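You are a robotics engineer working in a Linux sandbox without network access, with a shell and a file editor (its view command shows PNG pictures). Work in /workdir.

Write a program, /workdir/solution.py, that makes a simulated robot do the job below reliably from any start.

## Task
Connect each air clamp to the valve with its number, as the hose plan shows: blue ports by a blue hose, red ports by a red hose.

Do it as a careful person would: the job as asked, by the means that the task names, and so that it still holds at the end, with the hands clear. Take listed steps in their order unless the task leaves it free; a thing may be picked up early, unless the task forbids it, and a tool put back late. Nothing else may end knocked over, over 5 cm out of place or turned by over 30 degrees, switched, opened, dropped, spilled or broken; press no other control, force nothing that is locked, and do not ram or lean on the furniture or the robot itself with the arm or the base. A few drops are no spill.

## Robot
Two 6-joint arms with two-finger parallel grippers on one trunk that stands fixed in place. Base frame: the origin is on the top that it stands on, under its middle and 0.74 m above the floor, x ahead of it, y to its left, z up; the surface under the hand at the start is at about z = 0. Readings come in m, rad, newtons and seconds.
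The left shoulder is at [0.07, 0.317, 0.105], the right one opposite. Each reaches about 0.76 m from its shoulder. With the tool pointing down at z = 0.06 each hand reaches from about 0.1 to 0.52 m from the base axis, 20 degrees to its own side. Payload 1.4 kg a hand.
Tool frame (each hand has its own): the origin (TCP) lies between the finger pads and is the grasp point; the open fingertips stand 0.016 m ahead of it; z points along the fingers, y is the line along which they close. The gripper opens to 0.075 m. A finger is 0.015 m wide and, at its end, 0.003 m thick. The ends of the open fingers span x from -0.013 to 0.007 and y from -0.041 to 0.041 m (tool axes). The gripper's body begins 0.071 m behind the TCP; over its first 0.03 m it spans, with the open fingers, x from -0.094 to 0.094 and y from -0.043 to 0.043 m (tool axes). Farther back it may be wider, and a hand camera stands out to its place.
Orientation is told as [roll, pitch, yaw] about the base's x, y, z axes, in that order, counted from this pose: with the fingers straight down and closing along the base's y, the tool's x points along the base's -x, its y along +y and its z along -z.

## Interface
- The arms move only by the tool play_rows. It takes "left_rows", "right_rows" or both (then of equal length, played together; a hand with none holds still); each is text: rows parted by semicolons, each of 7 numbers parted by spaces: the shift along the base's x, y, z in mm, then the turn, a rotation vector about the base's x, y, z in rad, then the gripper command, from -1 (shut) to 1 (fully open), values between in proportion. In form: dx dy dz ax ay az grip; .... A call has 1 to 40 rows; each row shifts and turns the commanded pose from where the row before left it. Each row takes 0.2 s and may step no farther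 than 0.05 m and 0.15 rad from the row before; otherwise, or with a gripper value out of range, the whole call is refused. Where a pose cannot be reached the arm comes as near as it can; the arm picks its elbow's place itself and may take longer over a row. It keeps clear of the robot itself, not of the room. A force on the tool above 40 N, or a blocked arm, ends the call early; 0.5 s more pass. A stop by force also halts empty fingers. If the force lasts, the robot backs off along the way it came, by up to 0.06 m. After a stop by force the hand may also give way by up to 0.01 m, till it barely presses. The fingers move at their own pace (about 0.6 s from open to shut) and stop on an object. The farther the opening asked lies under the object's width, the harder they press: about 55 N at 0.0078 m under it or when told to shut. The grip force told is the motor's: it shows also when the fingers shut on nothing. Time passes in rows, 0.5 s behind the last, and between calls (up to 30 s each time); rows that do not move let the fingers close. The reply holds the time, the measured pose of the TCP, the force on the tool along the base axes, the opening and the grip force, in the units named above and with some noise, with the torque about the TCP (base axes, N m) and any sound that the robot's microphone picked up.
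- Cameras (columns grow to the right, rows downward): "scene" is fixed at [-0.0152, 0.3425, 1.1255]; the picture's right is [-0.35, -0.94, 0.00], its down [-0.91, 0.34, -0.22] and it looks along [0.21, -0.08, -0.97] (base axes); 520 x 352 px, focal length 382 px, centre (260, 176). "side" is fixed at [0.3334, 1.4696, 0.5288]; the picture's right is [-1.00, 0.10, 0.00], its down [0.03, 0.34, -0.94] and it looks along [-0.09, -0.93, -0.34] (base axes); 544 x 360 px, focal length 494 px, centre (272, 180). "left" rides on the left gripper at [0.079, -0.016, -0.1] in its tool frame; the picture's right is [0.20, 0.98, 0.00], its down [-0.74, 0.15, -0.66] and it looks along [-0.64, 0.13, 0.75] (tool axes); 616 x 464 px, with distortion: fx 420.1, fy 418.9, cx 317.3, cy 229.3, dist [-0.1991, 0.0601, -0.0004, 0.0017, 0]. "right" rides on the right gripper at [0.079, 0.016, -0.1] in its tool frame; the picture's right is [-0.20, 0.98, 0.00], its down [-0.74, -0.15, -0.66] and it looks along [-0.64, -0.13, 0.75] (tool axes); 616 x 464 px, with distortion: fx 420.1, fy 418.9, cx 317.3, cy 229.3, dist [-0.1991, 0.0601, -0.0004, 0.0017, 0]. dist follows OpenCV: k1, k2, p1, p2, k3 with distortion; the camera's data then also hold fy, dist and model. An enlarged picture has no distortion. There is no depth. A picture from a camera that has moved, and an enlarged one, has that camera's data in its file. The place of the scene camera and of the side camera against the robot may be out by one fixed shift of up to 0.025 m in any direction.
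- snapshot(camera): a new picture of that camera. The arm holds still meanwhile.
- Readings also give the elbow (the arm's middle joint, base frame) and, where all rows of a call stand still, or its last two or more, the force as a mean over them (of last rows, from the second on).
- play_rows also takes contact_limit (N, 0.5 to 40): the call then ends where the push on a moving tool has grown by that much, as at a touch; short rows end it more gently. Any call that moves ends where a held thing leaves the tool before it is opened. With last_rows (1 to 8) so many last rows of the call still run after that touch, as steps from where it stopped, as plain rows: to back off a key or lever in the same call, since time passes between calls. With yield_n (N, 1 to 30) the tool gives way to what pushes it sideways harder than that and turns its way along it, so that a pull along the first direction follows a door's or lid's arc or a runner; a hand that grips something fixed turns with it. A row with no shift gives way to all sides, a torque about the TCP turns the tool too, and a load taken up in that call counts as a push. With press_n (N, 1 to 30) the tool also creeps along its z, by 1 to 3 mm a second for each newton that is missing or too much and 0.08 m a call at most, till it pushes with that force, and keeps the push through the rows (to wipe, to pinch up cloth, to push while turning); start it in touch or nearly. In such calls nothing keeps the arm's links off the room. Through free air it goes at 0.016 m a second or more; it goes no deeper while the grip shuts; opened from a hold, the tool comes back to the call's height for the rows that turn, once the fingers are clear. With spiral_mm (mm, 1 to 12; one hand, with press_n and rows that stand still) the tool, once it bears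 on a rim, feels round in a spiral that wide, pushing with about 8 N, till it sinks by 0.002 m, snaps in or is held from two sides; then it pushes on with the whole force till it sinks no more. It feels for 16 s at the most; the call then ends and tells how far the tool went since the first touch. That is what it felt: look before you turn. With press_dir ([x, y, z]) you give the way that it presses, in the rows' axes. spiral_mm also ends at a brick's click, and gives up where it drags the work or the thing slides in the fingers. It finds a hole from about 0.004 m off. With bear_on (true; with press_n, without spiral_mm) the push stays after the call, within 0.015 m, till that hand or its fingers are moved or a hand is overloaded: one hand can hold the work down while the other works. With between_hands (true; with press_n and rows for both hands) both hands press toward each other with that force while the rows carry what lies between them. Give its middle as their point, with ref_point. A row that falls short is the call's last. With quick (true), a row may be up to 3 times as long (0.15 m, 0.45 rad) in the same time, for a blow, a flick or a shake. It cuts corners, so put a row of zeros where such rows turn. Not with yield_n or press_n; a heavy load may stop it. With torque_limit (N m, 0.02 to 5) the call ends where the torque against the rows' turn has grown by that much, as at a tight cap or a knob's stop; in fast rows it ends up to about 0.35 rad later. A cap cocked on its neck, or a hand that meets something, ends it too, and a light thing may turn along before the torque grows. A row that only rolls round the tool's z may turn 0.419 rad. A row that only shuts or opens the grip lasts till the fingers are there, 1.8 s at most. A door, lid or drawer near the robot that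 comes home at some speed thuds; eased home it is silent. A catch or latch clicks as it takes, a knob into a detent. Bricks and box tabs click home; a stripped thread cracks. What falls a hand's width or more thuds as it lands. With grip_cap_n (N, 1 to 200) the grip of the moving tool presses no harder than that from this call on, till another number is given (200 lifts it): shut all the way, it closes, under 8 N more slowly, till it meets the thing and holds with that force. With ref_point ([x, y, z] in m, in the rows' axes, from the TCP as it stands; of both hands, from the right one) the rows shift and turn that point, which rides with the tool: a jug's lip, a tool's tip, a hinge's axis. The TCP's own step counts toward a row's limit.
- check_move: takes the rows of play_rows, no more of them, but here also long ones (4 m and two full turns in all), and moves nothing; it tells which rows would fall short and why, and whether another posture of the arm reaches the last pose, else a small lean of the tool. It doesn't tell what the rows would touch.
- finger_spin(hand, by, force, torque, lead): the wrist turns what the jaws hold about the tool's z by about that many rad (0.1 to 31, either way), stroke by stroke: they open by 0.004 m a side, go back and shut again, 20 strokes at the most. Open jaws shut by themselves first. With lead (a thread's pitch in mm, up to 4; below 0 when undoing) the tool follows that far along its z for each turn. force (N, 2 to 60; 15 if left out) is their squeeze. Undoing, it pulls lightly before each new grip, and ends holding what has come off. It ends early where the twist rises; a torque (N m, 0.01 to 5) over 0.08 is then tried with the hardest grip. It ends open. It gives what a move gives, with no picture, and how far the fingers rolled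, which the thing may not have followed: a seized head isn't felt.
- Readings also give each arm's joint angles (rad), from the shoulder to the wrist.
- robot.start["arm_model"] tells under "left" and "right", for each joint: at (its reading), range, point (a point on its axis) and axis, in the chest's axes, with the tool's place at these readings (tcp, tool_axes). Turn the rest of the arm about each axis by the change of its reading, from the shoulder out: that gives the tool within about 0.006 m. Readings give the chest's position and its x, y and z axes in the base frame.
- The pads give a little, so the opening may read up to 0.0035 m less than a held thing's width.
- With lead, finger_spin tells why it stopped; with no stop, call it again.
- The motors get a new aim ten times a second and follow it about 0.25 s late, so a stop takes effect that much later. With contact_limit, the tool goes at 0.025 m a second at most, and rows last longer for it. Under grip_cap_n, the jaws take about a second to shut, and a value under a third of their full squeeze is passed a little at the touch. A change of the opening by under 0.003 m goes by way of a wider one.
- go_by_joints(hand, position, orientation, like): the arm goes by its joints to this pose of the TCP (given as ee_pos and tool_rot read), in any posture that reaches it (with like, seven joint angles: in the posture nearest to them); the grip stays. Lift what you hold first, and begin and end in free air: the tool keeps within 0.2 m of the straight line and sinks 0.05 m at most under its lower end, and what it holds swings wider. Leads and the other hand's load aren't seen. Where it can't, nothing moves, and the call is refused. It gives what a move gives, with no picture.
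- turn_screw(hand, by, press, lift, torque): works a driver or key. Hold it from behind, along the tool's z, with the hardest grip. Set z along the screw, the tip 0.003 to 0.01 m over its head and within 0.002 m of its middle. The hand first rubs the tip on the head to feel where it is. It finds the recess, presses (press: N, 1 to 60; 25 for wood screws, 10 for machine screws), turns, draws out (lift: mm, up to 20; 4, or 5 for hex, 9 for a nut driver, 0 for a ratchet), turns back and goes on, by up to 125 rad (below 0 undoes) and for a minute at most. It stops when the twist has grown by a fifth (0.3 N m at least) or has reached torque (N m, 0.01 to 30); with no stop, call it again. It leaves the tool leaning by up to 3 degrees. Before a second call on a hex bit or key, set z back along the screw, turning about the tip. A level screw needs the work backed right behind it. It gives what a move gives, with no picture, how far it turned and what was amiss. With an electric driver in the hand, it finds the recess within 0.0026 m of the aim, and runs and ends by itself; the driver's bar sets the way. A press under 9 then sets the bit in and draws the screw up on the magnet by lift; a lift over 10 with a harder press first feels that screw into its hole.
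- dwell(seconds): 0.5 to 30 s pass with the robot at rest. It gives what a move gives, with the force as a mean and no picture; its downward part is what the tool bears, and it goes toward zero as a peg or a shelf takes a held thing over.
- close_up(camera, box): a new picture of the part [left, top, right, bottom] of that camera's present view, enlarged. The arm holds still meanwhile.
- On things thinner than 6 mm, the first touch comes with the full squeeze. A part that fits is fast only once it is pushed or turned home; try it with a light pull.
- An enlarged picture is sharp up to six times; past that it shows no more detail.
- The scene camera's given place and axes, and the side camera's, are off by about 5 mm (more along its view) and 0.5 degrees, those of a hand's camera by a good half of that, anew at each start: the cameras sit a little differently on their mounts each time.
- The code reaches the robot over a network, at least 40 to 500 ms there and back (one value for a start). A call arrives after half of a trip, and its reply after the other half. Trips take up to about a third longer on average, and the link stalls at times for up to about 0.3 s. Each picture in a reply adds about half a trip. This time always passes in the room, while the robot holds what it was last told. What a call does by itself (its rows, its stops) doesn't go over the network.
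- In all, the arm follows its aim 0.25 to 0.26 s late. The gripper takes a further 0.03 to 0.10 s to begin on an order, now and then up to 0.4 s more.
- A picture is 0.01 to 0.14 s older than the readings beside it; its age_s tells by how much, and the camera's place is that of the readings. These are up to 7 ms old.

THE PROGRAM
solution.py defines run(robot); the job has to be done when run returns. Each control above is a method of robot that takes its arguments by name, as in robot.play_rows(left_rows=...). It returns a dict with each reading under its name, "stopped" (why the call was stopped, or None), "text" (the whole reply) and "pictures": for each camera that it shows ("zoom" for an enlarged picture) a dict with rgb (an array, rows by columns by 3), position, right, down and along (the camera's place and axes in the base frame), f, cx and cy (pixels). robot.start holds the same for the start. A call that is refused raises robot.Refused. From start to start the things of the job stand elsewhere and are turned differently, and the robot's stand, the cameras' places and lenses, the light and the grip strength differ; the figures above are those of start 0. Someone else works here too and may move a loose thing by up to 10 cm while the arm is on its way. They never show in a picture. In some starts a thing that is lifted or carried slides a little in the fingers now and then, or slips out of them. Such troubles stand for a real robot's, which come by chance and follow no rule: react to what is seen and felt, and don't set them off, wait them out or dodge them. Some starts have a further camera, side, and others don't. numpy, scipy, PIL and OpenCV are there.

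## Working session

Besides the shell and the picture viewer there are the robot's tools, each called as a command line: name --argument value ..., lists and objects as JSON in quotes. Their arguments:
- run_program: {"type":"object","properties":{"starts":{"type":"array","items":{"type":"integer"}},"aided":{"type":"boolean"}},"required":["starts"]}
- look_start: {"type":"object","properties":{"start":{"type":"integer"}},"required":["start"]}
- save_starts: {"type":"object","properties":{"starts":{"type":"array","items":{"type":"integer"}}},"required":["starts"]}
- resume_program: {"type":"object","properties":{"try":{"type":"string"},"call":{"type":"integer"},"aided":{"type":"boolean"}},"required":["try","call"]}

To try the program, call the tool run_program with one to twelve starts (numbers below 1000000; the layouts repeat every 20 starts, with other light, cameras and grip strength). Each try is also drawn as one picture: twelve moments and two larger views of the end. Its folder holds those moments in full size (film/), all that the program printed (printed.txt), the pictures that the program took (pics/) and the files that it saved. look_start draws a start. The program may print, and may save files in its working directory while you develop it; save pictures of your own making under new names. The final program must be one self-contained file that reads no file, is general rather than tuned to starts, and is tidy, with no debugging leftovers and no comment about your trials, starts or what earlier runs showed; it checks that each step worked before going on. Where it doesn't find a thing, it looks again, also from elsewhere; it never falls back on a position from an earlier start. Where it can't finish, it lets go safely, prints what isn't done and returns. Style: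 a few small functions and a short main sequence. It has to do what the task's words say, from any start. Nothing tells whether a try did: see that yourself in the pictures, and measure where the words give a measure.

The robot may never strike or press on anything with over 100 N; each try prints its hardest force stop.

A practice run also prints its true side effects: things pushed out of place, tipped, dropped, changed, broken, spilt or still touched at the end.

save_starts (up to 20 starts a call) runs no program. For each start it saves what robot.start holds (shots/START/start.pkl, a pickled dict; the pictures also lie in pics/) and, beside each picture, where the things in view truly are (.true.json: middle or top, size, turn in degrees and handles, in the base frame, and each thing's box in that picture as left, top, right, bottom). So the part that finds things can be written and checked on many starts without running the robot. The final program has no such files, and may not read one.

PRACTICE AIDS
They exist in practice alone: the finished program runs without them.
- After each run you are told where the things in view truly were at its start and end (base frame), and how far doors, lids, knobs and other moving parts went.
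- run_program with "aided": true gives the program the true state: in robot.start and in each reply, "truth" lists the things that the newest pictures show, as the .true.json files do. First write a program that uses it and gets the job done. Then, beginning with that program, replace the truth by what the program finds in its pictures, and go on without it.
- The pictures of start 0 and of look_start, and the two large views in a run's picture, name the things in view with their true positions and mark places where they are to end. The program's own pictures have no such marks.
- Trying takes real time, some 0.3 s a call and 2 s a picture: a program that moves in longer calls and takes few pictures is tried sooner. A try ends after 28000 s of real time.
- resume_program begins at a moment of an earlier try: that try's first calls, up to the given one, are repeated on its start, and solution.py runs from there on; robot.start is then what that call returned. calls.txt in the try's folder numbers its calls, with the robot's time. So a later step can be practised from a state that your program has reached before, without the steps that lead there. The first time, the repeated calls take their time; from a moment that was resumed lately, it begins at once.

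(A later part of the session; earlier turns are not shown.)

```bash
cd /workdir && ls && wc -l src/* && cat build.sh && cat src/z_main.py
```

```text
__pycache__
aim.py
ba.py
ba2.py
ba3.py
build.sh
cal.py
cal2.py
crop.py
dev.py
ed.py
exp_audit.py
exp_latch.py
kin.py
last.sh
lg.sh
lib.py
limit.txt
mont.py
pf.py
pics
piv.py
prog.py
prog_old3.py
pv.py
refus.py
resume.txt
rs.py
runs
sag.py
sag2.py
shots
sm.py
solution.py
src
src_old1
src_old2
src_old3
src_old4
src_old5
src_old6
src_old7
src_old8
src_old9
st1.py
st2.py
st3.py
st4.py
st5.py
st6.py
st7.py
start0
t1.py
t10.py
t11.py
t12.py
t13.py
t14.py
t15.py
t16.py
t17.py
t18.py
t19.py
t2.py
t20.py
t21.py
t22.py
t23.py
t24.py
t25.py
t26.py
t27.py
t28.py
t29.py
t3.py
t30.py
t31.py
t32.py
t33.py
t34.py
t35.py
t36.py
t37.py
t4.py
t40.py
t41.py
t42.py
t43.py
t44.py
t45.py
t46.py
t47.py
t5.py
t6.py
t7.py
t8.py
t9.py
tmp
tr.py
views.py
  364 src/a_core.py
  112 src/b_calib.py
  205 src/c_plugs.py
  462 src/d_steps.py
  126 src/z_main.py
 1269 total
#!/bin/bash
# build.sh [final]
cd /workdir
cat src/*.py > prog.py
if [ "$1" = final ]; then grep -v '#D$' prog.py > solution.py
else (echo "import sys; sys.path.insert(0,'/workdir')"; echo "from ${1:-prog} import run") > solution.py; fi
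python3 -c "import prog"


def let_go(arm, key):
    """Frees the hand. A plug that it holds is first laid on the table."""
    try:
        if arm.held:
            lay(arm, key, 0.04)
    except Failed:
        pass
    arm.grip(0.03, grip_cap_n=200)
    arm.shift(0.04 * UP, step=0.02)


def fetch(arm, key):
    """Picks up a plug of the right hose for this port. One that lies awkwardly is first towed into the open."""
    tows, fumbled = 0, False
    for _ in range(6):
        if arm.snagged:
            break
        arm.grip(0.075)
        arm.loose, hose = [], None
        if other_end(key) in arm.filled:
            course, risk, plug = follow_hose(arm, seated(other_end(key)), side_of(key))
            hose = course[::-1], risk[::-1]
        else:
            plug = free_plug(arm, key)
        arm.loose = [other for other in arm.loose if not plug or apart(other, plug) > 0.015]
        try:
            if plug and not fumbled and grasp_pose(arm, plug, fussy=tows % 3 < 2 and height(plug.centre, 0.025) > 0):
                fumbled = True
                return pick(arm, plug)
            tows, fumbled = tows + 1, False
            tow(arm, key, *hose or follow_hose(arm, plug, side_of(key))[:2])
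        except Failed as reason:
            dev.log("FAILED", key, reason)  #D
            dev.side(arm, True)  #D
            fumbled = fumbled and not arm.held
            let_go(arm, key)
    raise Failed("its plug could not be picked up")


def connect(arm, key):
    """Fetches a plug and pushes it into this port, setting it right between the fingers where that is needed."""
    if not arm.held:
        fetch(arm, key)
    for stray in (0, 0.02, 0.04):
        if insert(arm, key):
            return
        reseat(arm, key, stray)
    if not insert(arm, key):
        raise Failed("its plug does not sit well between the fingers")


def inspect(arm):
    """Looks over all the ports from above for any that has lost its plug. Tells whether all are filled."""
    arm.grip(0.075)
    views, arm.snagged = [], False
    for group in ("clamp", (1, 2)), ("valve", (1, 2, 3, 4)), ("clamp", (3, 4)):
        for _ in range(2):
            views.append(arm.look_at(np.array([port for (kind, n, _), port in PORTS.items() if kind == group[0] and n in group[1]]), 0.3, views))
            dev.save("top", views[-1].rgb)  #D
            empty = {key for key in PORTS if any(score > 0.72 for _, score in find_rings(views[-1], PORTS[key], 0.008, key[2]))}
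            arm.filled, arm.latched = arm.filled - empty, arm.latched - empty
    dev.log("inspected", len(arm.filled))  #D
    return len(arm.filled) == len(PORTS) and not arm.snagged


def raised_plugs(arm):
    """Looks at all the plugs from aside. Gives the ports in which they are seen to stand high."""
    arm.grip(0.075)
    raised = set()
    for group in ("clamp", -1), ("valve", -1), ("valve", 1), ("clamp", 1):
        keys = [key for key in arm.filled if (key[0], side_of(key)) == group]
        for heading in (135, 210, 235, 115):
            if keys:
                arm.look_at(np.array([PORTS[key] for key in keys]), 0.31, heading=heading * DEG, lean=-30 * DEG)
            gaps = {key: rise(arm.look(ball(PORTS[key] + 0.012 * UP, 0.028)), key) for key in keys}
            keys = [key for key in keys if not gaps[key] < 0.0016]
            raised = raised - (gaps.keys() - keys) | {key for key in keys if gaps[key] > 0}
    dev.log("raised", raised)  #D
    return raised


def fill_ports(arm):
    """Fills the ports one after another, those of a half-connected hose first, and tries again where it fails."""
    failed, gauged = set(), False
    for _ in range(70):
        key = min(ORDER, key=lambda key: (key in arm.filled, other_end(key) not in arm.filled))
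        key = dev.subset(arm, ORDER, key, other_end)  #D
        if key is None: return  #D
        if arm.time > PATIENCE:
            return
        try:
            if key not in arm.filled and not arm.snagged:
                dev.checkpoint(arm, None, key)  #D
                if not (key in failed | arm.latched and recheck(arm, key)):
                    connect(arm, key)
                arm.filled.add(key)
            elif key in arm.filled and not gauged:
                gauged = True
                arm.filled -= raised_plugs(arm)
            elif inspect(arm):
                return
        except (Failed, arm.robot.Refused) as reason:
            print(f"{key[0]} {key[1]}, {key[2]} port: {reason}")
            dev.log("FAILED", key, reason)  #D
            dev.side(arm, True)  #D
            failed.add(key)
            let_go(arm, key)


def run(robot):
    if robot.start["time"] > 1: return fill_ports(dev.resume(robot, Arm))  #D
    dev.S["cams"] = robot.start["pictures"]  #D
    arm = Arm(robot)
    try:
        calibrate(arm)
        fill_ports(arm)
    except (Failed, robot.Refused) as reason:
        print("Gave up:", reason)
    arm.grip(0.075)
    arm.shift(0.05 * UP)
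    missing = [f"{kind} {n} {colour}" for kind, n, colour in ORDER if (kind, n, colour) not in arm.filled]
    print("Not connected: " + ", ".join(missing) if missing else "All eight hoses are connected.")
    dev.side(arm, True)  #D
    dev.S["aided"] = "truth" in robot.start; dev.judge(arm, PORTS)  #D
```

```bash
cd /workdir && cat src/a_core.py
```

```text
"""Connects the four air clamps to their valves, with the left arm and its hand camera.

A lying plug is taken with the fingers leaning toward its tip. Leaning the other way, they hold it
upright and push it into its port till it clicks. Places are in the fixture's frame: the origin is on the
table under its middle, x points to the valves. Lengths are in metres, angles in radians.
"""
from collections import namedtuple
from functools import lru_cache

import cv2
import numpy as np
from scipy import ndimage
from scipy.optimize import least_squares
from scipy.spatial.transform import Rotation
import dev  #D

X, Y, UP = np.eye(3)
DEG = np.pi / 180

# The fixture: its ports and its solids (x range, |y| range, top).
TOP = 0.044
PORTS = {}
for n, (clamp_x, clamp_side) in enumerate([(0.01, 1), (-0.09, 1), (-0.09, -1), (0.01, -1)], 1):
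    for tone, valve_x, clamp_y in (("blue", 0.111, 0.127), ("red", 0.144, 0.16)):
        PORTS["valve", n, tone] = np.array([valve_x, (2.5 - n) * 0.064, TOP])
        PORTS["clamp", n, tone] = np.array([clamp_x, clamp_side * clamp_y, TOP])
SOLIDS = [(-0.15, 0.17, 0, 0.19, 0.012), (-0.135, 0.055, 0, 0.065, 0.032), (0.074, 0.158, 0, 0.12, TOP),
          (-0.019, 0.034, 0.073, 0.179, TOP), (-0.119, -0.065, 0.073, 0.179, TOP),
          (0.012, 0.028, 0.04, 0.097, 0.062), (-0.088, -0.072, 0.04, 0.097, 0.062)]

# A plug: half the length and the radius of its sleeve, the length and radius of its nut, its tip from the
# sleeve's middle, how deep that goes into a port, and the height of its axis when it lies.
SLEEVE, SLEEVE_R, NUT, NUT_R, TIP, DEPTH, REST = 0.01, 0.0066, 0.007, 0.0078, 0.03, 0.0125, 0.0075

# The hand, in tool axes: the middle of the pads, the open fingertips, and points on its hull.
PAD, CORNERS = np.array([0, 0, 0.01]), np.array([(x, y, 0.0157) for x in (-0.008, 0.007) for y in (-0.012, 0.012)])
STIFFNESS = np.array([200, 180, 180, 14, 15, 15])
FINGERTIPS = np.array([[0.007, -0.0392, 0.0157], [0.007, 0.0392, 0.0157]])
HULL = np.array([np.linspace((x0, y * w0 + off, z0), (x1, y * w1 + off, z1), 5) for y in (-1, 0, 1) for x0, w0, z0, x1, w1, z1, off in [
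    (-0.018, 0.007, 0, -0.094, 0.036, -0.05, 0), (0.007, 0.006, -0.005, 0.012, 0.029, -0.055, 0),
    (0.02, 0.043, -0.071, 0.035, 0.035, -0.19, 0), (-0.09, 0.043, -0.08, -0.04, 0.035, -0.19, 0),
    (0.04, 0.004, -0.12, 0.094, 0.011, -0.097, -0.016), (0.094, 0.011, -0.097, 0.11, 0.011, -0.11, -0.016)]]).reshape(-1, 3)
SPREAD = np.sign(HULL * Y) * (HULL[:, 2:] > -0.06)

# The robot's mast, in the base frame: the x of its foot, and how that changes with height.
MAST = 0.035, -0.33

# The ports in the order of work, and places on one side of the fixture at which to look for hoses.
ORDER = [(kind, n, colour) for n in (1, 2, 4, 3) for colour in ("red", "blue") for kind in ("clamp", "valve")]
LOOKOUTS = np.array([(0.02, 0.26), (0.15, 0.26), (-0.16, 0.22), (-0.05, 0.12), (0.12, 0.1), (0.2, 0.38), (0, 0.42), (-0.2, 0.36)])

# A hose is traced in strides; it is between these numbers of them long.
STRIDE, STRIDES = 0.008, (44, 56)

# The best heading of the hand at each port (degrees), and the level at which it comes there.
HEADING = {"clamp": {1: 235, 2: 250, 3: 90, 4: 125}, "valve": {1: 225, 2: 190, 3: 170, 4: 135}}
LEVEL = {"clamp": 0.15, "valve": 0.2}
LEAN = 33 * DEG

# The seconds after which no new port is begun.
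PATIENCE = 2700

PAINT, BRASS = False, True
Plug = namedtuple("Plug", "colour centre axis")


class Failed(Exception):
    """A step did not work."""


def unit(v):
    return v / np.linalg.norm(v, axis=-1, keepdims=True)


def dot(a, b):
    return (a * b).sum(-1)


def wrap(angle):
    return (angle + np.pi) % (2 * np.pi) - np.pi


def azimuth(v):
    return np.arctan2(v[..., 1], v[..., 0])


def turn(axis, angle=1.0):
    return Rotation.from_rotvec(np.asarray(angle)[..., None] * axis).as_matrix()


def attitude(heading, lean=0.0, tilt=0.0):
    """Tool axes with the camera's side toward heading, the fingers leaning that way and tilted across it."""
    heading, lean, tilt = np.broadcast_arrays(heading, lean, tilt)
    return turn(UP, heading - np.pi) @ turn(X, tilt) @ turn(Y, lean) @ np.diag([-1.0, 1, -1])


def height(points, margin=0.0):
    """How high the fixture and the hose plan behind it stand at these places."""
    x, y = points[..., 0], np.abs(points[..., 1])
    top = np.clip(1.3 * (x + margin - 0.18), 0, 0.23) * (y < 0.215 + margin)
    for x0, x1, y0, y1, z in SOLIDS:
        top = np.maximum(top, z * ((x > x0 - margin) & (x < x1 + margin) & (y > y0 - margin) & (y < y1 + margin)))
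    return top


@lru_cache(maxsize=2)
def relief(filled, margin):
    """A map of those heights and of the plugs that stand in the filled ports, in millimetre cells."""
    places = np.mgrid[-0.25:0.4:0.001, -0.25:0.25:0.001].transpose(1, 2, 0)
    plugs = [0.09 * (np.linalg.norm(places - PORTS[key][:2], axis=-1) < 0.006 + margin) for key in filled]
    return np.max([height(places, margin), *plugs], 0).T.astype(np.float32)


def clearance(p, R, filled, margin, opening):
    """The least height of the hand's hull over the fixture and its plugs."""
    hull = p[:, None] + (HULL + np.asarray(opening)[..., None, None] / 2 * SPREAD) @ R.transpose(0, 2, 1)
    return (hull[..., 2] - sample(relief(frozenset(filled), margin), np.round(1000 * hull[..., :2] + 250))).min(-1)


def sample(image, pixels, outside=0):
    return cv2.remap(image, pixels.astype(np.float32), None, cv2.INTER_LINEAR, borderValue=outside)


def reading(reply):
    return np.array(reply["left_ee_pos"]), Rotation.from_euler("xyz", reply["left_tool_rot"]).as_matrix() * [-1, 1, -1]


class Chain:
    """Closed-form kinematics of the left arm, in the base frame."""

    def __init__(self, start):
        model, chest = start["arm_model"]["left"], np.array(start["chest position"])
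        self.at, self.range, point, axis = (np.delete(model[k], 2, 0) for k in ("at", "range", "point", "axis"))
        self.point, self.axis = P, A = point + chest, unit(axis)
        self.tcp, self.R = model["tcp"] + chest, Rotation.from_matrix(np.transpose(model["tool_axes"])).as_matrix()
        wrist = P[4] + A[4] * dot(P[5] - P[4], A[4])
        self.wrist = (wrist - self.tcp) @ self.R
        self.link = dot(P[3] - wrist, A[4]), dot(P[3] - wrist, np.cross(A[4], A[3]))
        self.lengths = np.linalg.norm(P[2] - P[1]), np.linalg.norm(P[3] - P[2])
        self.zero = np.zeros(6)
        self.zero = self.at - self.joints(self.tcp, self.R)

    def joints(self, p, R):
        """Joint angles for tool poses."""
        wrist, x, z = p + R @ self.wrist, R[..., 0], R[..., 2]
        out = unit((wrist - self.point[0]) * [1, 1, 0])
        side = np.cross(UP, out)
        yaw_axis = unit(np.cross(z, side))
        forearm_end = wrist + self.link[0] * yaw_axis + self.link[1] * np.cross(yaw_axis, side)
        r = dot(forearm_end - self.point[0], out) - np.linalg.norm((self.point[1] - self.point[0])[:2])
        h, (a, b) = forearm_end[..., 2] - self.point[1, 2], self.lengths
        elbow = np.arccos(np.clip((r * r + h * h - a * a - b * b) / (2 * a * b), -1, 1))
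        upper = np.arctan2(r, h) - np.arctan2(b * np.sin(elbow), a + b * np.cos(elbow))
        return self.zero + np.stack([azimuth(out) * self.axis[0, 2], upper, elbow,
                                     np.arctan2(-yaw_axis[..., 2], dot(yaw_axis, out)) - upper - elbow,
                                     np.arcsin(dot(z, side).clip(-1, 1)),
                                     np.arctan2(dot(np.cross(z, yaw_axis), x), -dot(yaw_axis, x))], -1)

    def pose(self, q):
        p, R = self.tcp, self.R
        for i in range(5, -1, -1):
            T = turn(self.axis[i], q[..., i] - self.at[i])
            p, R = self.point[i] + (T @ (p - self.point[i])[..., None])[..., 0], T @ R
        return p, R


class View:
    """A picture of the hand camera, with the camera's place and axes."""

    def __init__(self, picture, eye, axes):
        self.picture, self.rgb, self.eye, self.axes = picture, picture["rgb"], eye, axes
        self.focal = np.array([picture["f"], picture.get("fy", picture["f"])])
        self.centre = np.array([picture["cx"], picture["cy"]])

    def project(self, points):
        local = (points - self.eye) @ self.axes
        xy = (local[..., :2] / np.maximum(local[..., 2:], 1e-3)).clip(-2, 2)
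        k1, k2, p1, p2 = self.picture.get("dist", np.zeros(4))[:4]
        r2, shear = dot(xy, xy)[..., None], np.array([p2, p1])
        return (xy * (1 + k1 * r2 + k2 * r2 * r2 + 2 * dot(xy, shear)[..., None]) + r2 * shear) * self.focal + self.centre

    def patch(self, middle, half, step, across=X, down=Y):
        """The picture laid on a square in space: its colours and the places that they belong to."""
        s = np.arange(-half, half + step / 2, step)
        places = middle + s[None, :, None] * across + s[:, None, None] * down
        return sample(self.rgb, self.project(places)), places

    def along_ray(self, point, z):
        """The place at height z that is seen in line with point."""
        return self.eye + (point - self.eye) * (z - self.eye[2]) / (point[2] - self.eye[2])


class Arm:
    """The left arm. Its errors are six joint offsets, its camera's turn and shift, and the fixture's place and turn."""

    def __init__(self, robot):
        self.robot, self.chain, self.errors, self.gain = robot, Chain(robot.start), np.zeros(16), np.ones(3, np.float32)
        self.rings, self.tips, self.opening, self.held, self.filled, self.loose = [], None, 0.075, None, set(), []
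        self.latched, self.redone, self.clicked, self.snagged = set(), [], False, False
        self.aim, self.dice = None, np.random.default_rng(0)
        self.unhidden = np.ones(robot.start["pictures"]["left"]["rgb"].shape[:2], np.float32)
        p, R = reading(robot.start)
        self.camera = camera = robot.start["pictures"]["left"]
        self.mount = (camera["position"] - p) @ R, R.T @ np.stack([camera[k] for k in ("right", "down", "along")], 1)
        self.note(robot.start)

    def note(self, reply):
        self.q, self.width, self.time = self.chain.joints(*reading(reply)), reply["left_gripper_width"], reply["time"]
        sounds = " ".join(line for line in reply["text"].split("\n") if "heard" in line)
        self.clicked, self.snagged = self.clicked or "snap" in sounds, self.snagged or "pop" in sounds
        return reply

    def pose(self, q=None, errors=None):
        """The tool's true place and axes."""
        q, errors = self.q if q is None else q, self.errors if errors is None else errors
        (p, R), T = self.chain.pose(q + errors[:6]), turn(UP, errors[15])
        return (p - errors[12:15]) @ T, T.T @ R

    def joints(self, p, R):
        """Joint angles for true tool poses, and how far they keep from the joints' ends, full stretch, the arm's foot and the mast."""
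        T, (low, high) = turn(UP, self.errors[15]), self.chain.range.T
        p, R = p @ T.T + self.errors[12:15], T @ R
        q = self.chain.joints(p, R) - self.errors[:6]
        aloof = [2 * (np.linalg.norm((part - post)[..., :2], axis=-1) - 0.105) for part in (p + R @ self.mount[0], p + R @ self.chain.wrist)
                 for post in (self.chain.point[0], (MAST[0] + MAST[1] * part[..., 2:]) * X)]
        return q, np.min([(q - low).min(-1), (high - q).min(-1), 0.5 * (q[..., 2] - 0.45), *aloof], 0)

    @property
    def shoulder(self):
        return (self.chain.point[0] - self.errors[12:15]) @ turn(UP, self.errors[15])

    def posture(self, p, R, level=0.0):
        """Joint angles for the pose, raised to the level, with the fingers leaning outward as little as the arm needs."""
        rise, lean = (v.ravel() for v in np.meshgrid(np.linspace(max(level - p[2], 0), 0, 6), np.arange(50) * DEG))
        side = np.cross(UP, unit((p - self.shoulder) * [1, 1, 0]))
        q, margin = self.joints(p + rise[:, None] * UP, turn(side, -lean) @ R)
        return q[np.argmin(lean - 20 * rise + 20 * np.maximum(0.04 - margin, 0))]

    def lens(self, errors=None):
        """The camera's true place and axes on the tool."""
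        errors = self.errors if errors is None else errors
        return self.mount[0] + errors[9:12], turn(errors[6:9]) @ self.mount[1]

    def view(self, picture, q=None, errors=None):
        (p, R), (eye, axes) = self.pose(q, errors), self.lens(errors)
        return View(picture, p + R @ eye, R @ axes)

    def look(self, points=None):
        """A new picture, enlarged round the points if there are any."""
        if points is None:
            reply = self.robot.snapshot(camera="left")
        else:
            size, pixels = np.array(self.camera["rgb"].shape[1::-1]), self.view(self.camera).project(points)
            half = size / 2 * np.clip((np.ptp(pixels, axis=0) / size).max(), 1 / 6, 1)
            middle = np.clip((pixels.max(0) + pixels.min(0)) / 2, half, size - half)
            reply = self.robot.close_up(camera="left", box=[int(v) for v in (*(middle - half), *(middle + half))])
        picture = reply["pictures"]["left" if points is None else "zoom"]
        dev.seen(self, reply)  #D
        return self.view(dict(picture, rgb=cv2.GaussianBlur(picture["rgb"] * self.gain, (0, 0), 0.8 if points is not None else 0.4)))

    def play(self, rows, **options):
        grip = self.opening / 0.0375 - 1
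        text = ";".join(" ".join(f"{v:.4f}" for v in (*row, grip)) for row in rows)
        reply = self.note(self.robot.play_rows(left_rows=text, **options))
        dev.played(self, rows, options, reply)  #D
        if reply["stopped"] or "out of reach" in reply["text"]:
            self.aim = None
        if self.held and self.width < NUT_R:
            self.held = None
            raise Failed("the plug slipped out of the fingers")
        return reply

    def grip(self, opening, **options):
        self.opening, self.held = opening, None if opening else self.held
        return self.play(np.zeros((1, 6)), **options)

    def follow(self, stops, step=0.04, pushing=False, **options):
        """Goes by the joints through these postures. The last one stays the aim if the tool is pushing toward it."""
        path, self.aim = [self.q if self.aim is None else self.aim], stops[-1] if pushing else None
        for q in stops:
            p, R = self.chain.pose(np.linspace(path[-1], q, 21))
            effort = max(np.linalg.norm(np.diff(p, axis=0), axis=1).max() / step,
                         Rotation.from_matrix(R[1:] @ R[:-1].transpose(0, 2, 1)).magnitude().max() / 0.14)
            path += list(np.linspace(path[-1], q, int(20 * effort) + 2)[1:])
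        p, R = self.chain.pose(np.array(path))
        rows = np.c_[np.diff(p, axis=0) * 1000, Rotation.from_matrix(R[1:] @ R[:-1].transpose(0, 2, 1)).as_rotvec()]
        for first in range(0, len(rows), 40):
            reply = self.play(rows[first:first + 40], **options)
            if reply["stopped"]:
                break
        dev.followed(self, path, reply, pushing or None)  #D
        return reply

    def move(self, p, R, **options):
        return self.follow([self.posture(p, R)], **options)

    def shift(self, by, **options):
        p, R = self.pose()
        return self.move(p + by, R, **options)

    def touch_down(self, p, R):
        """Lowers the tool to a little under the pose, till it bears on something near it."""
        for limit in (6, 9, 12):
            if not self.move(p - 0.008 * UP, R, contact_limit=limit)["stopped"] or self.pose()[0][2] < p[2] + 0.004:
                break

    def push(self, p, R, force, step=0.003):
        """Aims past the pose by as much as the soft joints give way under this force."""
        place, axes = self.pose(self.q + 1e-4 * np.eye(7, 6, -1))
        pads = place + axes @ PAD
        return self.follow([self.joints(p, R)[0] + (pads[1:] - pads[0]) @ force / 1e-4 / STIFFNESS], step, pushing=True)

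    def settle(self, p, R, **options):
        """Goes to the pose, again and again while the soft joints leave the tool short of it."""
        for _ in range(4):
            if self.move(p, R, step=0.01, **options)["stopped"]:
                raise Failed("the hand met something")
            if np.linalg.norm(self.pose()[0] - p) < 0.0012:
                break

    def travel(self, p, R, level=0.19):
        """Goes up to the level, across, and down to the pose. If it is held up, it tries again from a little aside."""
        start, axes = self.pose()
        for _ in range(3):
            stops = [self.posture(*self.pose(), level), self.posture(p, R, level), self.posture(p, R)]
            stopped = self.follow(stops, 0.04 if self.opening else 0.02)["stopped"]
            if not stopped and np.abs(self.q - stops[-1]).max() < 0.15:
                return
            self.snagged = self.snagged or bool(stopped)
            if not stopped:
                self.shift(0.05 * unit((self.pose()[0] - self.shoulder) * [1, 1, 0]) + 0.02 * UP, step=0.02)
            elif np.linalg.norm((self.pose()[0] - start)[:2]) < 0.08:
                self.move(start + 0.015 * UP, axes, step=0.02)
                self.shift(0.04 * unit(self.dice.normal(size=3) * [1, 1, 0]) + 0.01 * UP, step=0.02)
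            else:
                break
        raise Failed("the arm was stopped on its way")

    def strain(self, p, R, room=0.005, opening=0.014):
        """A cost for poses: small where arm and hand have room to spare, endless where they have none."""
        margin, (tight, wide) = self.joints(p, R)[1], (clearance(p, R, self.filled, beside, opening) > room for beside in (0.007, 0.013))
        return np.where((margin > 0.05) & tight, 0.02 / np.maximum(margin, 0.05) + 0.6 * ~wide, np.inf)

    def choose(self, p, R, cost, room=0.005, opening=0.014):
        """The cheapest of these poses that the arm can take with room round the hand, or None."""
        cost = cost + self.strain(p, R, room, opening)
        return (p[cost.argmin()], R[cost.argmin()]) if cost.min() < np.inf else None

    def look_at(self, points, distance, earlier=(), heading=None, lean=None):
        """Takes a picture of as many of the points as it can, from above and away from the earlier views, or with a wanted attitude."""
        headings, leans, tilts, rays, nearer = np.mgrid[0:360:15, -30:41:10, -30:31:15, -11:-20:-8, 0:4].reshape(5, -1)
        headings, leans, tilts, rays = DEG * np.array([headings, leans, tilts, rays])
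        R, (eye, axes) = attitude(headings, leans, tilts), self.lens()
        ways = (R @ axes @ np.c_[0 * rays, np.sin(rays), np.cos(rays)][..., None])[..., 0]
        eyes = (points.min(0) + points.max(0)) / 2 - (distance - 0.05 * nearer)[:, None] * ways
        p, shown = eyes - R @ eye, sample(self.unhidden, View(self.camera, eyes[:, None], R @ axes).project(points))
        cost = 2 * ways[:, 2] - 4 * shown.mean(1) - 0.5 * rays + 0.2 * nearer ** 2 + 100 * np.maximum(0.17 - p[:, 2], 0) * (heading is None)
        cost += 0.25 * np.abs(self.joints(p, R)[0] - self.q).max(1) + sum(1.5 * np.exp(-dot(eyes - view.eye, eyes - view.eye) / 0.1 ** 2) for view in earlier)
        if heading is not None:
            cost += 5 * (np.abs(wrap(headings - heading)) + np.abs(leans - lean) + np.abs(tilts) + nearer) + 100 * np.maximum(0.12 - p[:, 2], 0)
        pose = self.choose(p, R, cost, 0.04)
        if pose:
            self.travel(*pose)
        return self.look()
```

```bash
cd /workdir && cat src/b_calib.py src/c_plugs.py
```

```text
def tint(rgb, colour):
    """How blue, red or brassy the pixels are."""
    r, g, b = np.moveaxis(rgb, -1, 0)
    if colour == "blue":
        return (b - np.maximum(r, 0.9 * g)) / (b + 12)
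    if colour == "red":
        return (r - np.maximum(g, b)) / (r + 12) - 0.1
    return np.minimum((g - b) / (g + 12), 1.3 * (g / (r + 1) - 0.45))


def find_rings(view, middle, half, colour, step=0.0005):
    """The coloured rings round the ports in a square of the picture, the clearest first."""
    rgb, places = view.patch(middle, half + 0.016, step)
    slope = np.gradient(cv2.GaussianBlur(tint(rgb, colour), (0, 0), 0.0005 / step), step * 1000)
    size = np.hypot(*slope)
    offset = np.mgrid[-0.016:0.016 + step / 2:step, -0.016:0.016 + step / 2:step]
    radius = np.hypot(*offset) + 1e-9
    rims = np.exp(-((radius - 0.0057) / 0.0008) ** 2) - np.exp(-((radius - 0.0115) / 0.0008) ** 2)
    score = sum(cv2.filter2D(s * size / (size ** 2 + 0.04 ** 2), -1, rims * o / radius / np.abs(rims).sum())
                for s, o in zip(slope, offset))
    peaks = np.argwhere(((score == ndimage.maximum_filter(score, 21)) & (score > 0.3))[1:-1, 1:-1]) + 1
    found = []
    for j, i in sorted(peaks, key=lambda peak: -score[tuple(peak)]):
        a, b, c = np.array([score[j, i - 1:i + 2], score[j - 1:j + 2, i], np.full(3, 0)]).T
        found.append((places[j, i] + step / 2 * (a - c) / np.minimum(a - 2 * b + c, -1e-9), score[j, i]))
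    return found


def clear_rings(view, middle):
    return [(colour, place) for colour in ("blue", "red")
            for place, score in find_rings(view, middle, 0.22, colour) if score > 0.5]


def match_rings(rings, shift=np.zeros(3), angle=0.0):
    """The ports that the rings belong to, if the fixture lies shifted and turned like this."""
    T = turn(UP, angle)
    return [(port, place) for (_, _, colour), port in PORTS.items() for seen, place in rings
            if seen == colour and np.linalg.norm(T @ port + shift - place) < 0.022]


def fit_errors(arm):
    """Fits the arm's errors to all the rings and fingertips that it has seen."""
    def misfit(errors):
        parts = [errors[:6] / 0.03, errors[6:9] / 0.006, errors[9:12] / 0.004, errors[14:15] / 0.005]
        parts += [(arm.view(arm.camera, q, errors).project(ports) - pixels).ravel() for q, ports, pixels in arm.rings]
        if arm.tips is not None:
            parts.append(3 * (View(arm.camera, *arm.lens(errors)).project(FINGERTIPS) - arm.tips).ravel())
        return np.concatenate(parts)
    arm.errors = least_squares(misfit, arm.errors, loss="soft_l1", x_scale=0.01).x
    dev.log("errors", np.degrees(arm.errors[:9]), arm.errors[9:] * 1000, "rms", np.std(misfit(arm.errors)[13:]), [len(r[1]) for r in arm.rings])  #D


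def learn(arm, view, matches):
    if len(matches) >= 3:
        ports, places = map(np.array, zip(*matches))
        arm.rings.append((arm.q, ports, view.project(places)))


def find_fixture(arm):
    """Looks round in front of the arm till it sees the pattern of the sixteen rings."""
    views = []
    for reach, bearing in ((0.3, -10), (0.3, -10), (0.32, -35), (0.32, 15), (0.42, -10), (0.35, -60), (0.35, 40)):
        arm.errors[12:15] = arm.chain.point[0] * [1, 1, 0] + turn(UP, bearing * DEG) @ [reach, 0, 0]
        views.append(arm.look_at(np.array(list(PORTS.values())), 0.4, views))
        rings, guesses = clear_rings(views[-1], TOP * UP), []
        for blue, red in ((a, b) for first, a in rings for second, b in rings if (first, second) == ("blue", "red")):
            for kind, n, colour in PORTS:
                if colour == "blue" and abs(np.linalg.norm(red - blue) - 0.033) < 0.006:
                    angle = wrap(azimuth(red - blue) - azimuth(PORTS[kind, n, "red"] - PORTS[kind, n, "blue"]))
                    shift = blue - turn(UP, angle) @ PORTS[kind, n, "blue"]
                    guesses.append((match_rings(rings, shift, angle), [*shift, angle]))
        matches, place = max(guesses, key=lambda guess: len(guess[0]), default=([], None))
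        dev.log("search", len(rings), len(matches), sorted({len(g[0]) for g in guesses}), place and np.array(place))  #D
        if len(matches) >= 9:
            arm.errors[12:] += place
            learn(arm, views[-1], matches)
            return views[-1]
    raise Failed("the fixture was not found")


def find_fingertips(arm, pictures):
    """The pixels of the open fingertips: they are what stays dark in all the pictures."""
    view, tips = View(dict(arm.camera, rgb=np.max(pictures, 0)), *arm.mount), []
    for tip in FINGERTIPS:
        rgb, places = view.patch(tip, 0.012, 0.0001, Y, unit(np.cross(Y, view.eye - tip)))
        grey = rgb.max(2)
        parts = ndimage.label(grey < np.percentile(grey, [5, 80]).mean())[0]
        finger = parts == np.bincount(parts[-1], parts[-1] > 0).argmax()
        top = np.argmax(finger.sum(1) >= 12)
        tips.append(view.project(places[top][finger[top + 10]].mean(0)))
    return np.array(tips)


def calibrate(arm):
    """Finds the fixture, the arm's errors, what the open fingers hide and the camera's colour cast."""
    view = find_fixture(arm)
    pictures = [arm.camera["rgb"], view.rgb]
    for x, y, heading, lean in ((-0.03, 0.12, 270, 15), (-0.02, 0.1, 225, -20), (0.1, 0, 180, -20),
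                                (-0.02, -0.1, 135, -20), (-0.03, -0.12, 90, 15)):
        fit_errors(arm)
        view = arm.look_at(np.array([[x, y, TOP]]), 0.25, heading=heading * DEG, lean=lean * DEG)
        learn(arm, view, match_rings(clear_rings(view, TOP * UP)))
        pictures.append(view.rgb)
    arm.tips = find_fingertips(arm, pictures)
    fit_errors(arm)
    brightest = np.max(pictures, 0).max(2)
    arm.unhidden = np.float32(cv2.blur(np.float32(brightest < np.percentile(brightest, [15, 70]).mean()), (15, 15)) < 0.3)
    grey = np.mean(pictures, 0)[brightest < np.percentile(brightest, 20)].mean(0)
    arm.gain = (grey[1] / grey * [1.06, 1, 0.92]).astype(np.float32)
    dev.log("gain", arm.gain, grey)  #D


def apart(a, b):
    return np.linalg.norm(a.centre - b.centre)


def likeness(view, colour, centres, axes):
    """How much the picture looks like a plug at each of these poses, from 0 to 1."""
    across = unit(np.cross(axes, view.eye - centres))
    frames = np.stack([across, np.cross(across, axes), axes], 1)

    def seen(lengths, radius, angles):
        local = np.array([(radius * np.sin(a), radius * np.cos(a), z / 1000) for z in lengths for a in DEG * np.array(angles)])
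        rgb = sample(view.rgb, view.project(centres[:, None] + local @ frames))
        painted, warm = ((tint(rgb, colour) - 0.1) / 0.15).clip(0, 1), (tint(rgb, "brass") / 0.1 - 1).clip(0, 1)
        return painted.mean(1), (warm * (1 - painted)).mean(1), ((1 - warm) * (1 - painted)).mean(1)
    sleeve, flanks = seen((-7, -3, 3, 7), SLEEVE_R, (-40, 0, 40))[0], 1 - seen((-6, 0, 6), 0.0095, (-90, 90))[0]
    nut, tip = seen((12.5, 15), NUT_R, (-45, -15, 15, 45))[1], seen((21, 24, 27), 0.003, (0,))[2]
    hose = seen((-21, -25), 0.002, (0,))[0]
    return sleeve * (0.3 + 0.7 * flanks) * (0.55 * nut + 0.3 * tip + 0.15 * hose)


def spot_plugs(view, middle, half, colour, least):
    """Rough poses of the plugs that lie in a square of the picture, the clearest first."""
    rgb, places = view.patch(middle, half, 0.001)
    thick, found = cv2.GaussianBlur((tint(rgb, colour) > 0.2).astype(np.float32), (0, 0), 4), []
    x, y, headings, slopes = np.mgrid[-0.003:0.004:0.003, -0.003:0.004:0.003, 0:2 * np.pi:10 * DEG, -0.6:0.4:0.3].reshape(4, -1)
    axes = attitude(headings, np.pi / 2 + slopes)[:, :, 2]
    for place in places[(thick == ndimage.maximum_filter(thick, 9)) & (thick > 0.65) & (thick < 0.9999)]:
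        ray = view.along_ray(place, np.arange(0.2, 0.006, -0.001)[:, None])
        centre = ray[np.argmax(ray[:, 2] < height(ray) + REST + 0.0005)]
        scores = likeness(view, colour, centre + np.c_[x, y, 0 * x], axes) - 0.2 * np.abs(slopes) - 10 * np.hypot(x, y)
        if scores.max() > least and centre[2] < 0.07:
            found.append((scores.max(), Plug(colour, centre, axes[scores.argmax()])))
    return [plug for _, plug in sorted(found, key=lambda item: -item[0])]


def edges(*groups):
    """Joins groups of edge points, each given as points, tangents, outward ways, material and visibility."""
    arrays = [np.broadcast_arrays(points, unit(tangents), unit(outward), material, shown)
              for points, tangents, outward, material, shown in groups]
    return [np.concatenate([group[i][group[4][..., 0]] for group in arrays]) for i in range(4)]


def ring_outline(eye):
    rim = turn(UP, np.arange(0, 360, 9) * DEG) @ X
    return edges((0.0115 * rim, np.cross(UP, rim), rim, PAINT, True), (0.0057 * rim, np.cross(UP, rim), -rim, PAINT, True))


def plug_outline(eye, flanks=True):
    """A plug's edges as seen from eye, in its own axes (z to the tip)."""
    front, nut_end, steps = unit(eye * [1, 1, 0]), SLEEVE + NUT, np.linspace(-1, 1, 8)[:, None]
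    sides, rim = np.cross(UP, [front, -front])[:, None], turn(UP, np.linspace(-1, 1, 13)) @ front
    faces = turn(UP, np.arange(6) * 60 * DEG)[:, None] @ X
    across, seen, ahead = np.cross(UP, faces), dot(faces, eye)[..., None] > 0.866 * NUT_R, eye[2] > nut_end
    hexagon, corners = NUT_R * (0.866 * faces + 0.4 * steps[::2] * across), NUT_R * (0.866 * faces - 0.5 * across)
    aside = np.abs(hexagon @ sides[0].T)
    return edges(
        (SLEEVE_R * (sides + 0.05 * front) + 0.008 * steps * UP, UP, sides, PAINT, flanks),
        (SLEEVE_R * rim + SLEEVE * UP, np.cross(UP, rim), UP, PAINT, not ahead),
        (0.0062 * rim * np.sign(eye[2] + SLEEVE) - SLEEVE * UP, np.cross(UP, rim), -UP, PAINT, True),
        (hexagon + SLEEVE * UP, across, UP, PAINT, seen & ahead & (aside < 0.9 * SLEEVE_R)),
        (hexagon + nut_end * UP, across, UP, BRASS, (seen != ahead) & (seen | (aside > 0.004))),
        (corners + (SLEEVE + NUT / 2 + 0.0025 * steps) * UP, UP, corners, BRASS, seen != np.roll(seen, 1, 0)))


def held_outline(eye):
    return plug_outline(eye, flanks=False)


def find_edges(view, colour, points, tangents, outward, brassy, reach):
    """For each point of an outline, the nearest end of its colour in the picture: pixels, normals and whether there is one."""
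    pixels = view.project(points)
    normals = unit(view.project(points + 1e-4 * tangents) - pixels)[:, ::-1] * [1, -1]
    normals *= np.sign(dot(normals, view.project(points + 1e-4 * outward) - pixels))[:, None]
    steps = np.arange(-reach - 4, reach + 4.1, 0.5)
    rgb = sample(view.rgb, pixels[:, None] + steps[:, None] * normals[:, None])
    inside = np.where(brassy[:, :1], (tint(rgb, "brass") - 0.28) / 0.1, (tint(rgb, colour) - 0.08) / 0.12).clip(0, 1)
    ending, contrast = inside[:, :-16] - inside[:, 16:], np.linalg.norm(rgb[:, 6:-10] - rgb[:, 10:-6], axis=-1)
    steps, merit = steps[8:-8], np.clip(2 * ending - 0.6, 0, 1) * np.sqrt(contrast + 1)
    rows, best = np.arange(len(points)), (merit / (1 + (steps / reach) ** 2)).argmax(1).clip(1, len(steps) - 2)
    a, b, c = (contrast[rows, best + k] for k in (-1, 0, 1))
    offsets = steps[best] + 0.25 * ((a - c) / np.minimum(a - 2 * b + c, -1e-6)).clip(-1, 1)
    return pixels + offsets[:, None] * normals, normals, merit[rows, best] > 0


def align(view, colour, outline, centre, axes, prior):
    """Slides an outline onto the picture's edges. Gives the share of it that the picture bears out, its centre and its axes."""
    per_mm = view.focal[0] / np.linalg.norm(centre - view.eye) / 1000
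    nudges = 0.01 * np.eye(7, 6, -1)
    for reach in (6, 4, 2.5, 1.5, 1, 0.6, 0.5):
        points, tangents, outward, material = outline((view.eye - centre) @ axes)
        seen, normals, found = find_edges(view, colour, centre + points @ axes.T, tangents @ axes.T, outward @ axes.T,
                                          material, max(2, round(reach * per_mm)))
        for _ in range(4):
            c, A = centre + nudges[:, :3] / 1000, turn(nudges[:, 3:], DEG) @ axes
            gaps = dot(view.project(c[:, None] + points @ A.transpose(0, 2, 1)) - seen, normals) / max(0.15 * reach * per_mm, 0.5)
            strain = prior(c, A[:, :, 2])
            misfit = np.c_[gaps * np.sqrt(found / (1 + gaps[0] ** 2)), strain, nudges / 10]
            change = np.linalg.lstsq((misfit[1:] - misfit[0]).T / 0.01, -misfit[0], rcond=None)[0]
            centre, axes = centre + change[:3] / 1000, turn(change[3:], DEG) @ axes
    dev.S["edges"] = seen[found]  #D
    return ((found / (1 + (gaps[0] / 1.5) ** 2)).sum() - 0.5 * (strain[0] ** 2).sum()) / len(points), centre, axes


def fit_plug(view, guesses, outline, prior):
    """The exact pose of a plug, starting from rough ones, and the share of its outline that the picture bears out."""
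    fits = []
    for colour, centre, axis in guesses:
        across = unit(np.cross(axis, view.eye - centre))
        fits += [align(view, colour, outline, centre, np.c_[across, np.cross(axis, across), axis] @ turn(UP, roll * DEG), prior)
                 for roll in (0, 15, 30, 45)]
    support, centre, axes = max(fits, key=lambda fit: fit[0])
    dev.drawfit(view, centre, axes, outline, support)  #D
    return Plug(colour, centre, axes[:, 2]), support


def fit_ring(view, key):
    """The exact place of a port, and the share of its ring that is in sight."""
    port = PORTS[key]
    rings = find_rings(view, port, 0.01, key[2]) or [(port, 0)]
    support, centre, axes = align(view, key[2], ring_outline, rings[0][0], np.eye(3),
                                  lambda c, a: np.c_[(c - port) / [0.005, 0.005, 0.002], a[:, :2] / 0.005])
    dev.drawfit(view, centre, axes, ring_outline, support, "ring")  #D
    return centre, support


def edge_map(view, colour, places, *groups):
    """For each of the places, how clearly the colour ends along these edges if they lie there."""
    points, tangents, outward, _ = edges(*groups)
    normals = unit(np.cross(tangents, view.eye - places[0, 0]))
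    normals *= 0.0004 * np.sign(dot(normals, outward))[:, None]
    paint = view.rgb @ np.float32([1, -1, 0] if colour == "red" else [-1, 0, 1])
    inner, outer = (sample(paint, view.project(places.reshape(-1, 1, 3) + points + way * normals)) for way in (-1, 1))
    return np.tanh(2.5 * (inner - outer) / (np.percentile(paint, 99.5) + 20)).mean(1).reshape(places.shape[:2])


def rise(view, key):
    """How high the plug in this port stands over its seat, seen from afar: not a number if it is hidden."""
    front, (z, x) = unit((view.eye - PORTS[key]) * [1, 1, 0]), np.mgrid[-0.012:0.022:0.00025, -0.009:0.009:0.0004]
    places, gaps = PORTS[key] + z[..., None] * UP + x[..., None] * np.cross(UP, front), np.arange(-6, 40)
    rim, arc, sides = (turn(UP, np.linspace(-half, half, count)) @ front for half, count in ((1.9, 30), (1.1, 12), (np.pi / 2, 2)))
    ring = edge_map(view, key[2], places, (0.0115 * rim, np.cross(UP, rim), rim, PAINT, True))
    sleeve = edge_map(view, key[2], places + (TIP - DEPTH) * UP,
                      (SLEEVE_R * arc - SLEEVE * UP, np.cross(UP, arc), -UP, PAINT, True),
                      (SLEEVE_R * sides[:, None] + np.linspace(-0.006, 0.008, 5)[:, None] * UP, UP, sides[:, None], PAINT, True),
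                      (SLEEVE * UP - 0.0062 * arc, np.cross(UP, arc), UP, PAINT, np.abs(arc @ front)[:, None] < 0.8))
    sleeves = np.array([np.roll(ndimage.maximum_filter(sleeve, (1, 3)), -gap, 0) for gap in gaps])
    best = np.unravel_index((ring + sleeves).argmax(), sleeves.shape)
    dev.log("rise", key, gaps[best[0]] / 4, float(ring[best[1:]]), float(sleeves[best]))  #D
    dev.save("rise", view.rgb)  #D
    return gaps[best[0]] * 0.00025 if min(ring[best[1:]], sleeves[best]) > 0.3 and (ring + sleeves)[best] > 1 else np.nan


def hose_evidence(arm, views, colour):
    """A function that tells of points in how many of the pictures a hose is seen there, and in how many it is seen not to be."""
    gaps = [cv2.distanceTransform(np.uint8(tint(view.rgb, colour) < 0.2), cv2.DIST_L2, 3) for view in views]

    def evidence(points):
        shown, denied = 0, 0
        for view, gap in zip(views, gaps):
            pixels = view.project(points)
            match = np.exp(-(sample(gap, pixels, 99) * np.linalg.norm(points - view.eye, axis=-1) / view.focal[0] / 0.0025) ** 2)
            shown, denied = shown + match, denied + (1 - match) * sample(arm.unhidden, pixels)
        return shown, denied
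    return evidence


def trace(arm, views, plug, least=0.0):
    """Follows a plug's hose through space. Gives its course, which points of it are sure, and the loose plug that it ends at."""
    evidence, arrivals = hose_evidence(arm, views, plug.colour), []
    ends = [other for other in arm.loose if other.colour == plug.colour and apart(other, plug) > 0.012]
    courses, ways, merits = (plug.centre - 0.012 * plug.axis)[None, None], -plug.axis[None], np.zeros(1)
    for strides in range(1, STRIDES[1]):
        turned = unit(ways[:, None] + np.r_[np.zeros((1, 3)), arm.dice.normal(0, 0.3, (49, 3))])
        points = courses[:, -1:] + STRIDE * turned
        shown, denied = evidence(points)
        gains = merits[:, None] + np.interp(shown, [0, 1, 2, 3, 6], [0, 0.3, 1.3, 2, 3]) - 0.6 * denied - 3 * (1 - dot(turned, ways[:, None]))
        best = np.argsort(-gains.ravel())[:3000]
        firsts = np.unique(np.round(points.reshape(-1, 3)[best] / 0.003) @ [1, 1e3, 1e6], return_index=True)[1]
        old, new = np.divmod(best[np.sort(firsts)][:300], 50)
        ways, points = turned[old, new], points[old, new]
        retraced = (np.linalg.norm(courses[old, :-3] - points[:, None], axis=-1) < 0.008).any(1)
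        courses = np.concatenate([courses[old], points[:, None]], 1)
        merits = gains[old, new] - 2 * retraced - 300 * np.maximum(height(points, -0.004) - 0.002 - points[:, 2], 0)
        if strides == STRIDES[0]:
            arrivals.append((-np.inf, courses[merits.argmax()], None))
        for end in ends if strides >= STRIDES[0] else ():
            there = (np.linalg.norm(points - end.centre, axis=1) < 0.009) & (ways @ end.axis > 0.6)
            arrivals += [(merit / strides, course, end) for merit, course in zip(merits[there], courses[there])]
    merit, course, end = max(arrivals, key=lambda arrival: arrival[0])
    sure = evidence(course[None])[0][0] > 1.5
    dev.traced(arm, views, plug, course, evidence(course[None]), end, arrivals)  #D
    return course, sure, end if sure.mean() > 0.8 and merit > least else None


def crowding(arm, views, course):
    """How much of other hoses hangs round and over each point of a course, from 0 to 1."""
    low, high = course.min(0) - 0.06, course.max(0) + 0.06
    places = np.mgrid[low[0]:high[0]:0.004, low[1]:high[1]:0.004, 0.02:0.15:0.004].transpose(1, 2, 3, 0)
    places = places.reshape(len(places), -1, 3)
    signs = (hose_evidence(arm, views, colour)(places) for colour in ("blue", "red"))
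    offsets = np.concatenate([places[(shown > 1.7) & (denied < 0.6)] for shown, denied in signs])[:, None] - course
    offsets = offsets[np.linalg.norm(offsets, axis=-1).min(1) > 0.02]
    return np.tanh((np.exp(-dot(offsets, offsets * [1, 1, 0]) / 0.04 ** 2) * (offsets[..., 2] > 0)).sum(0) / 100)
```

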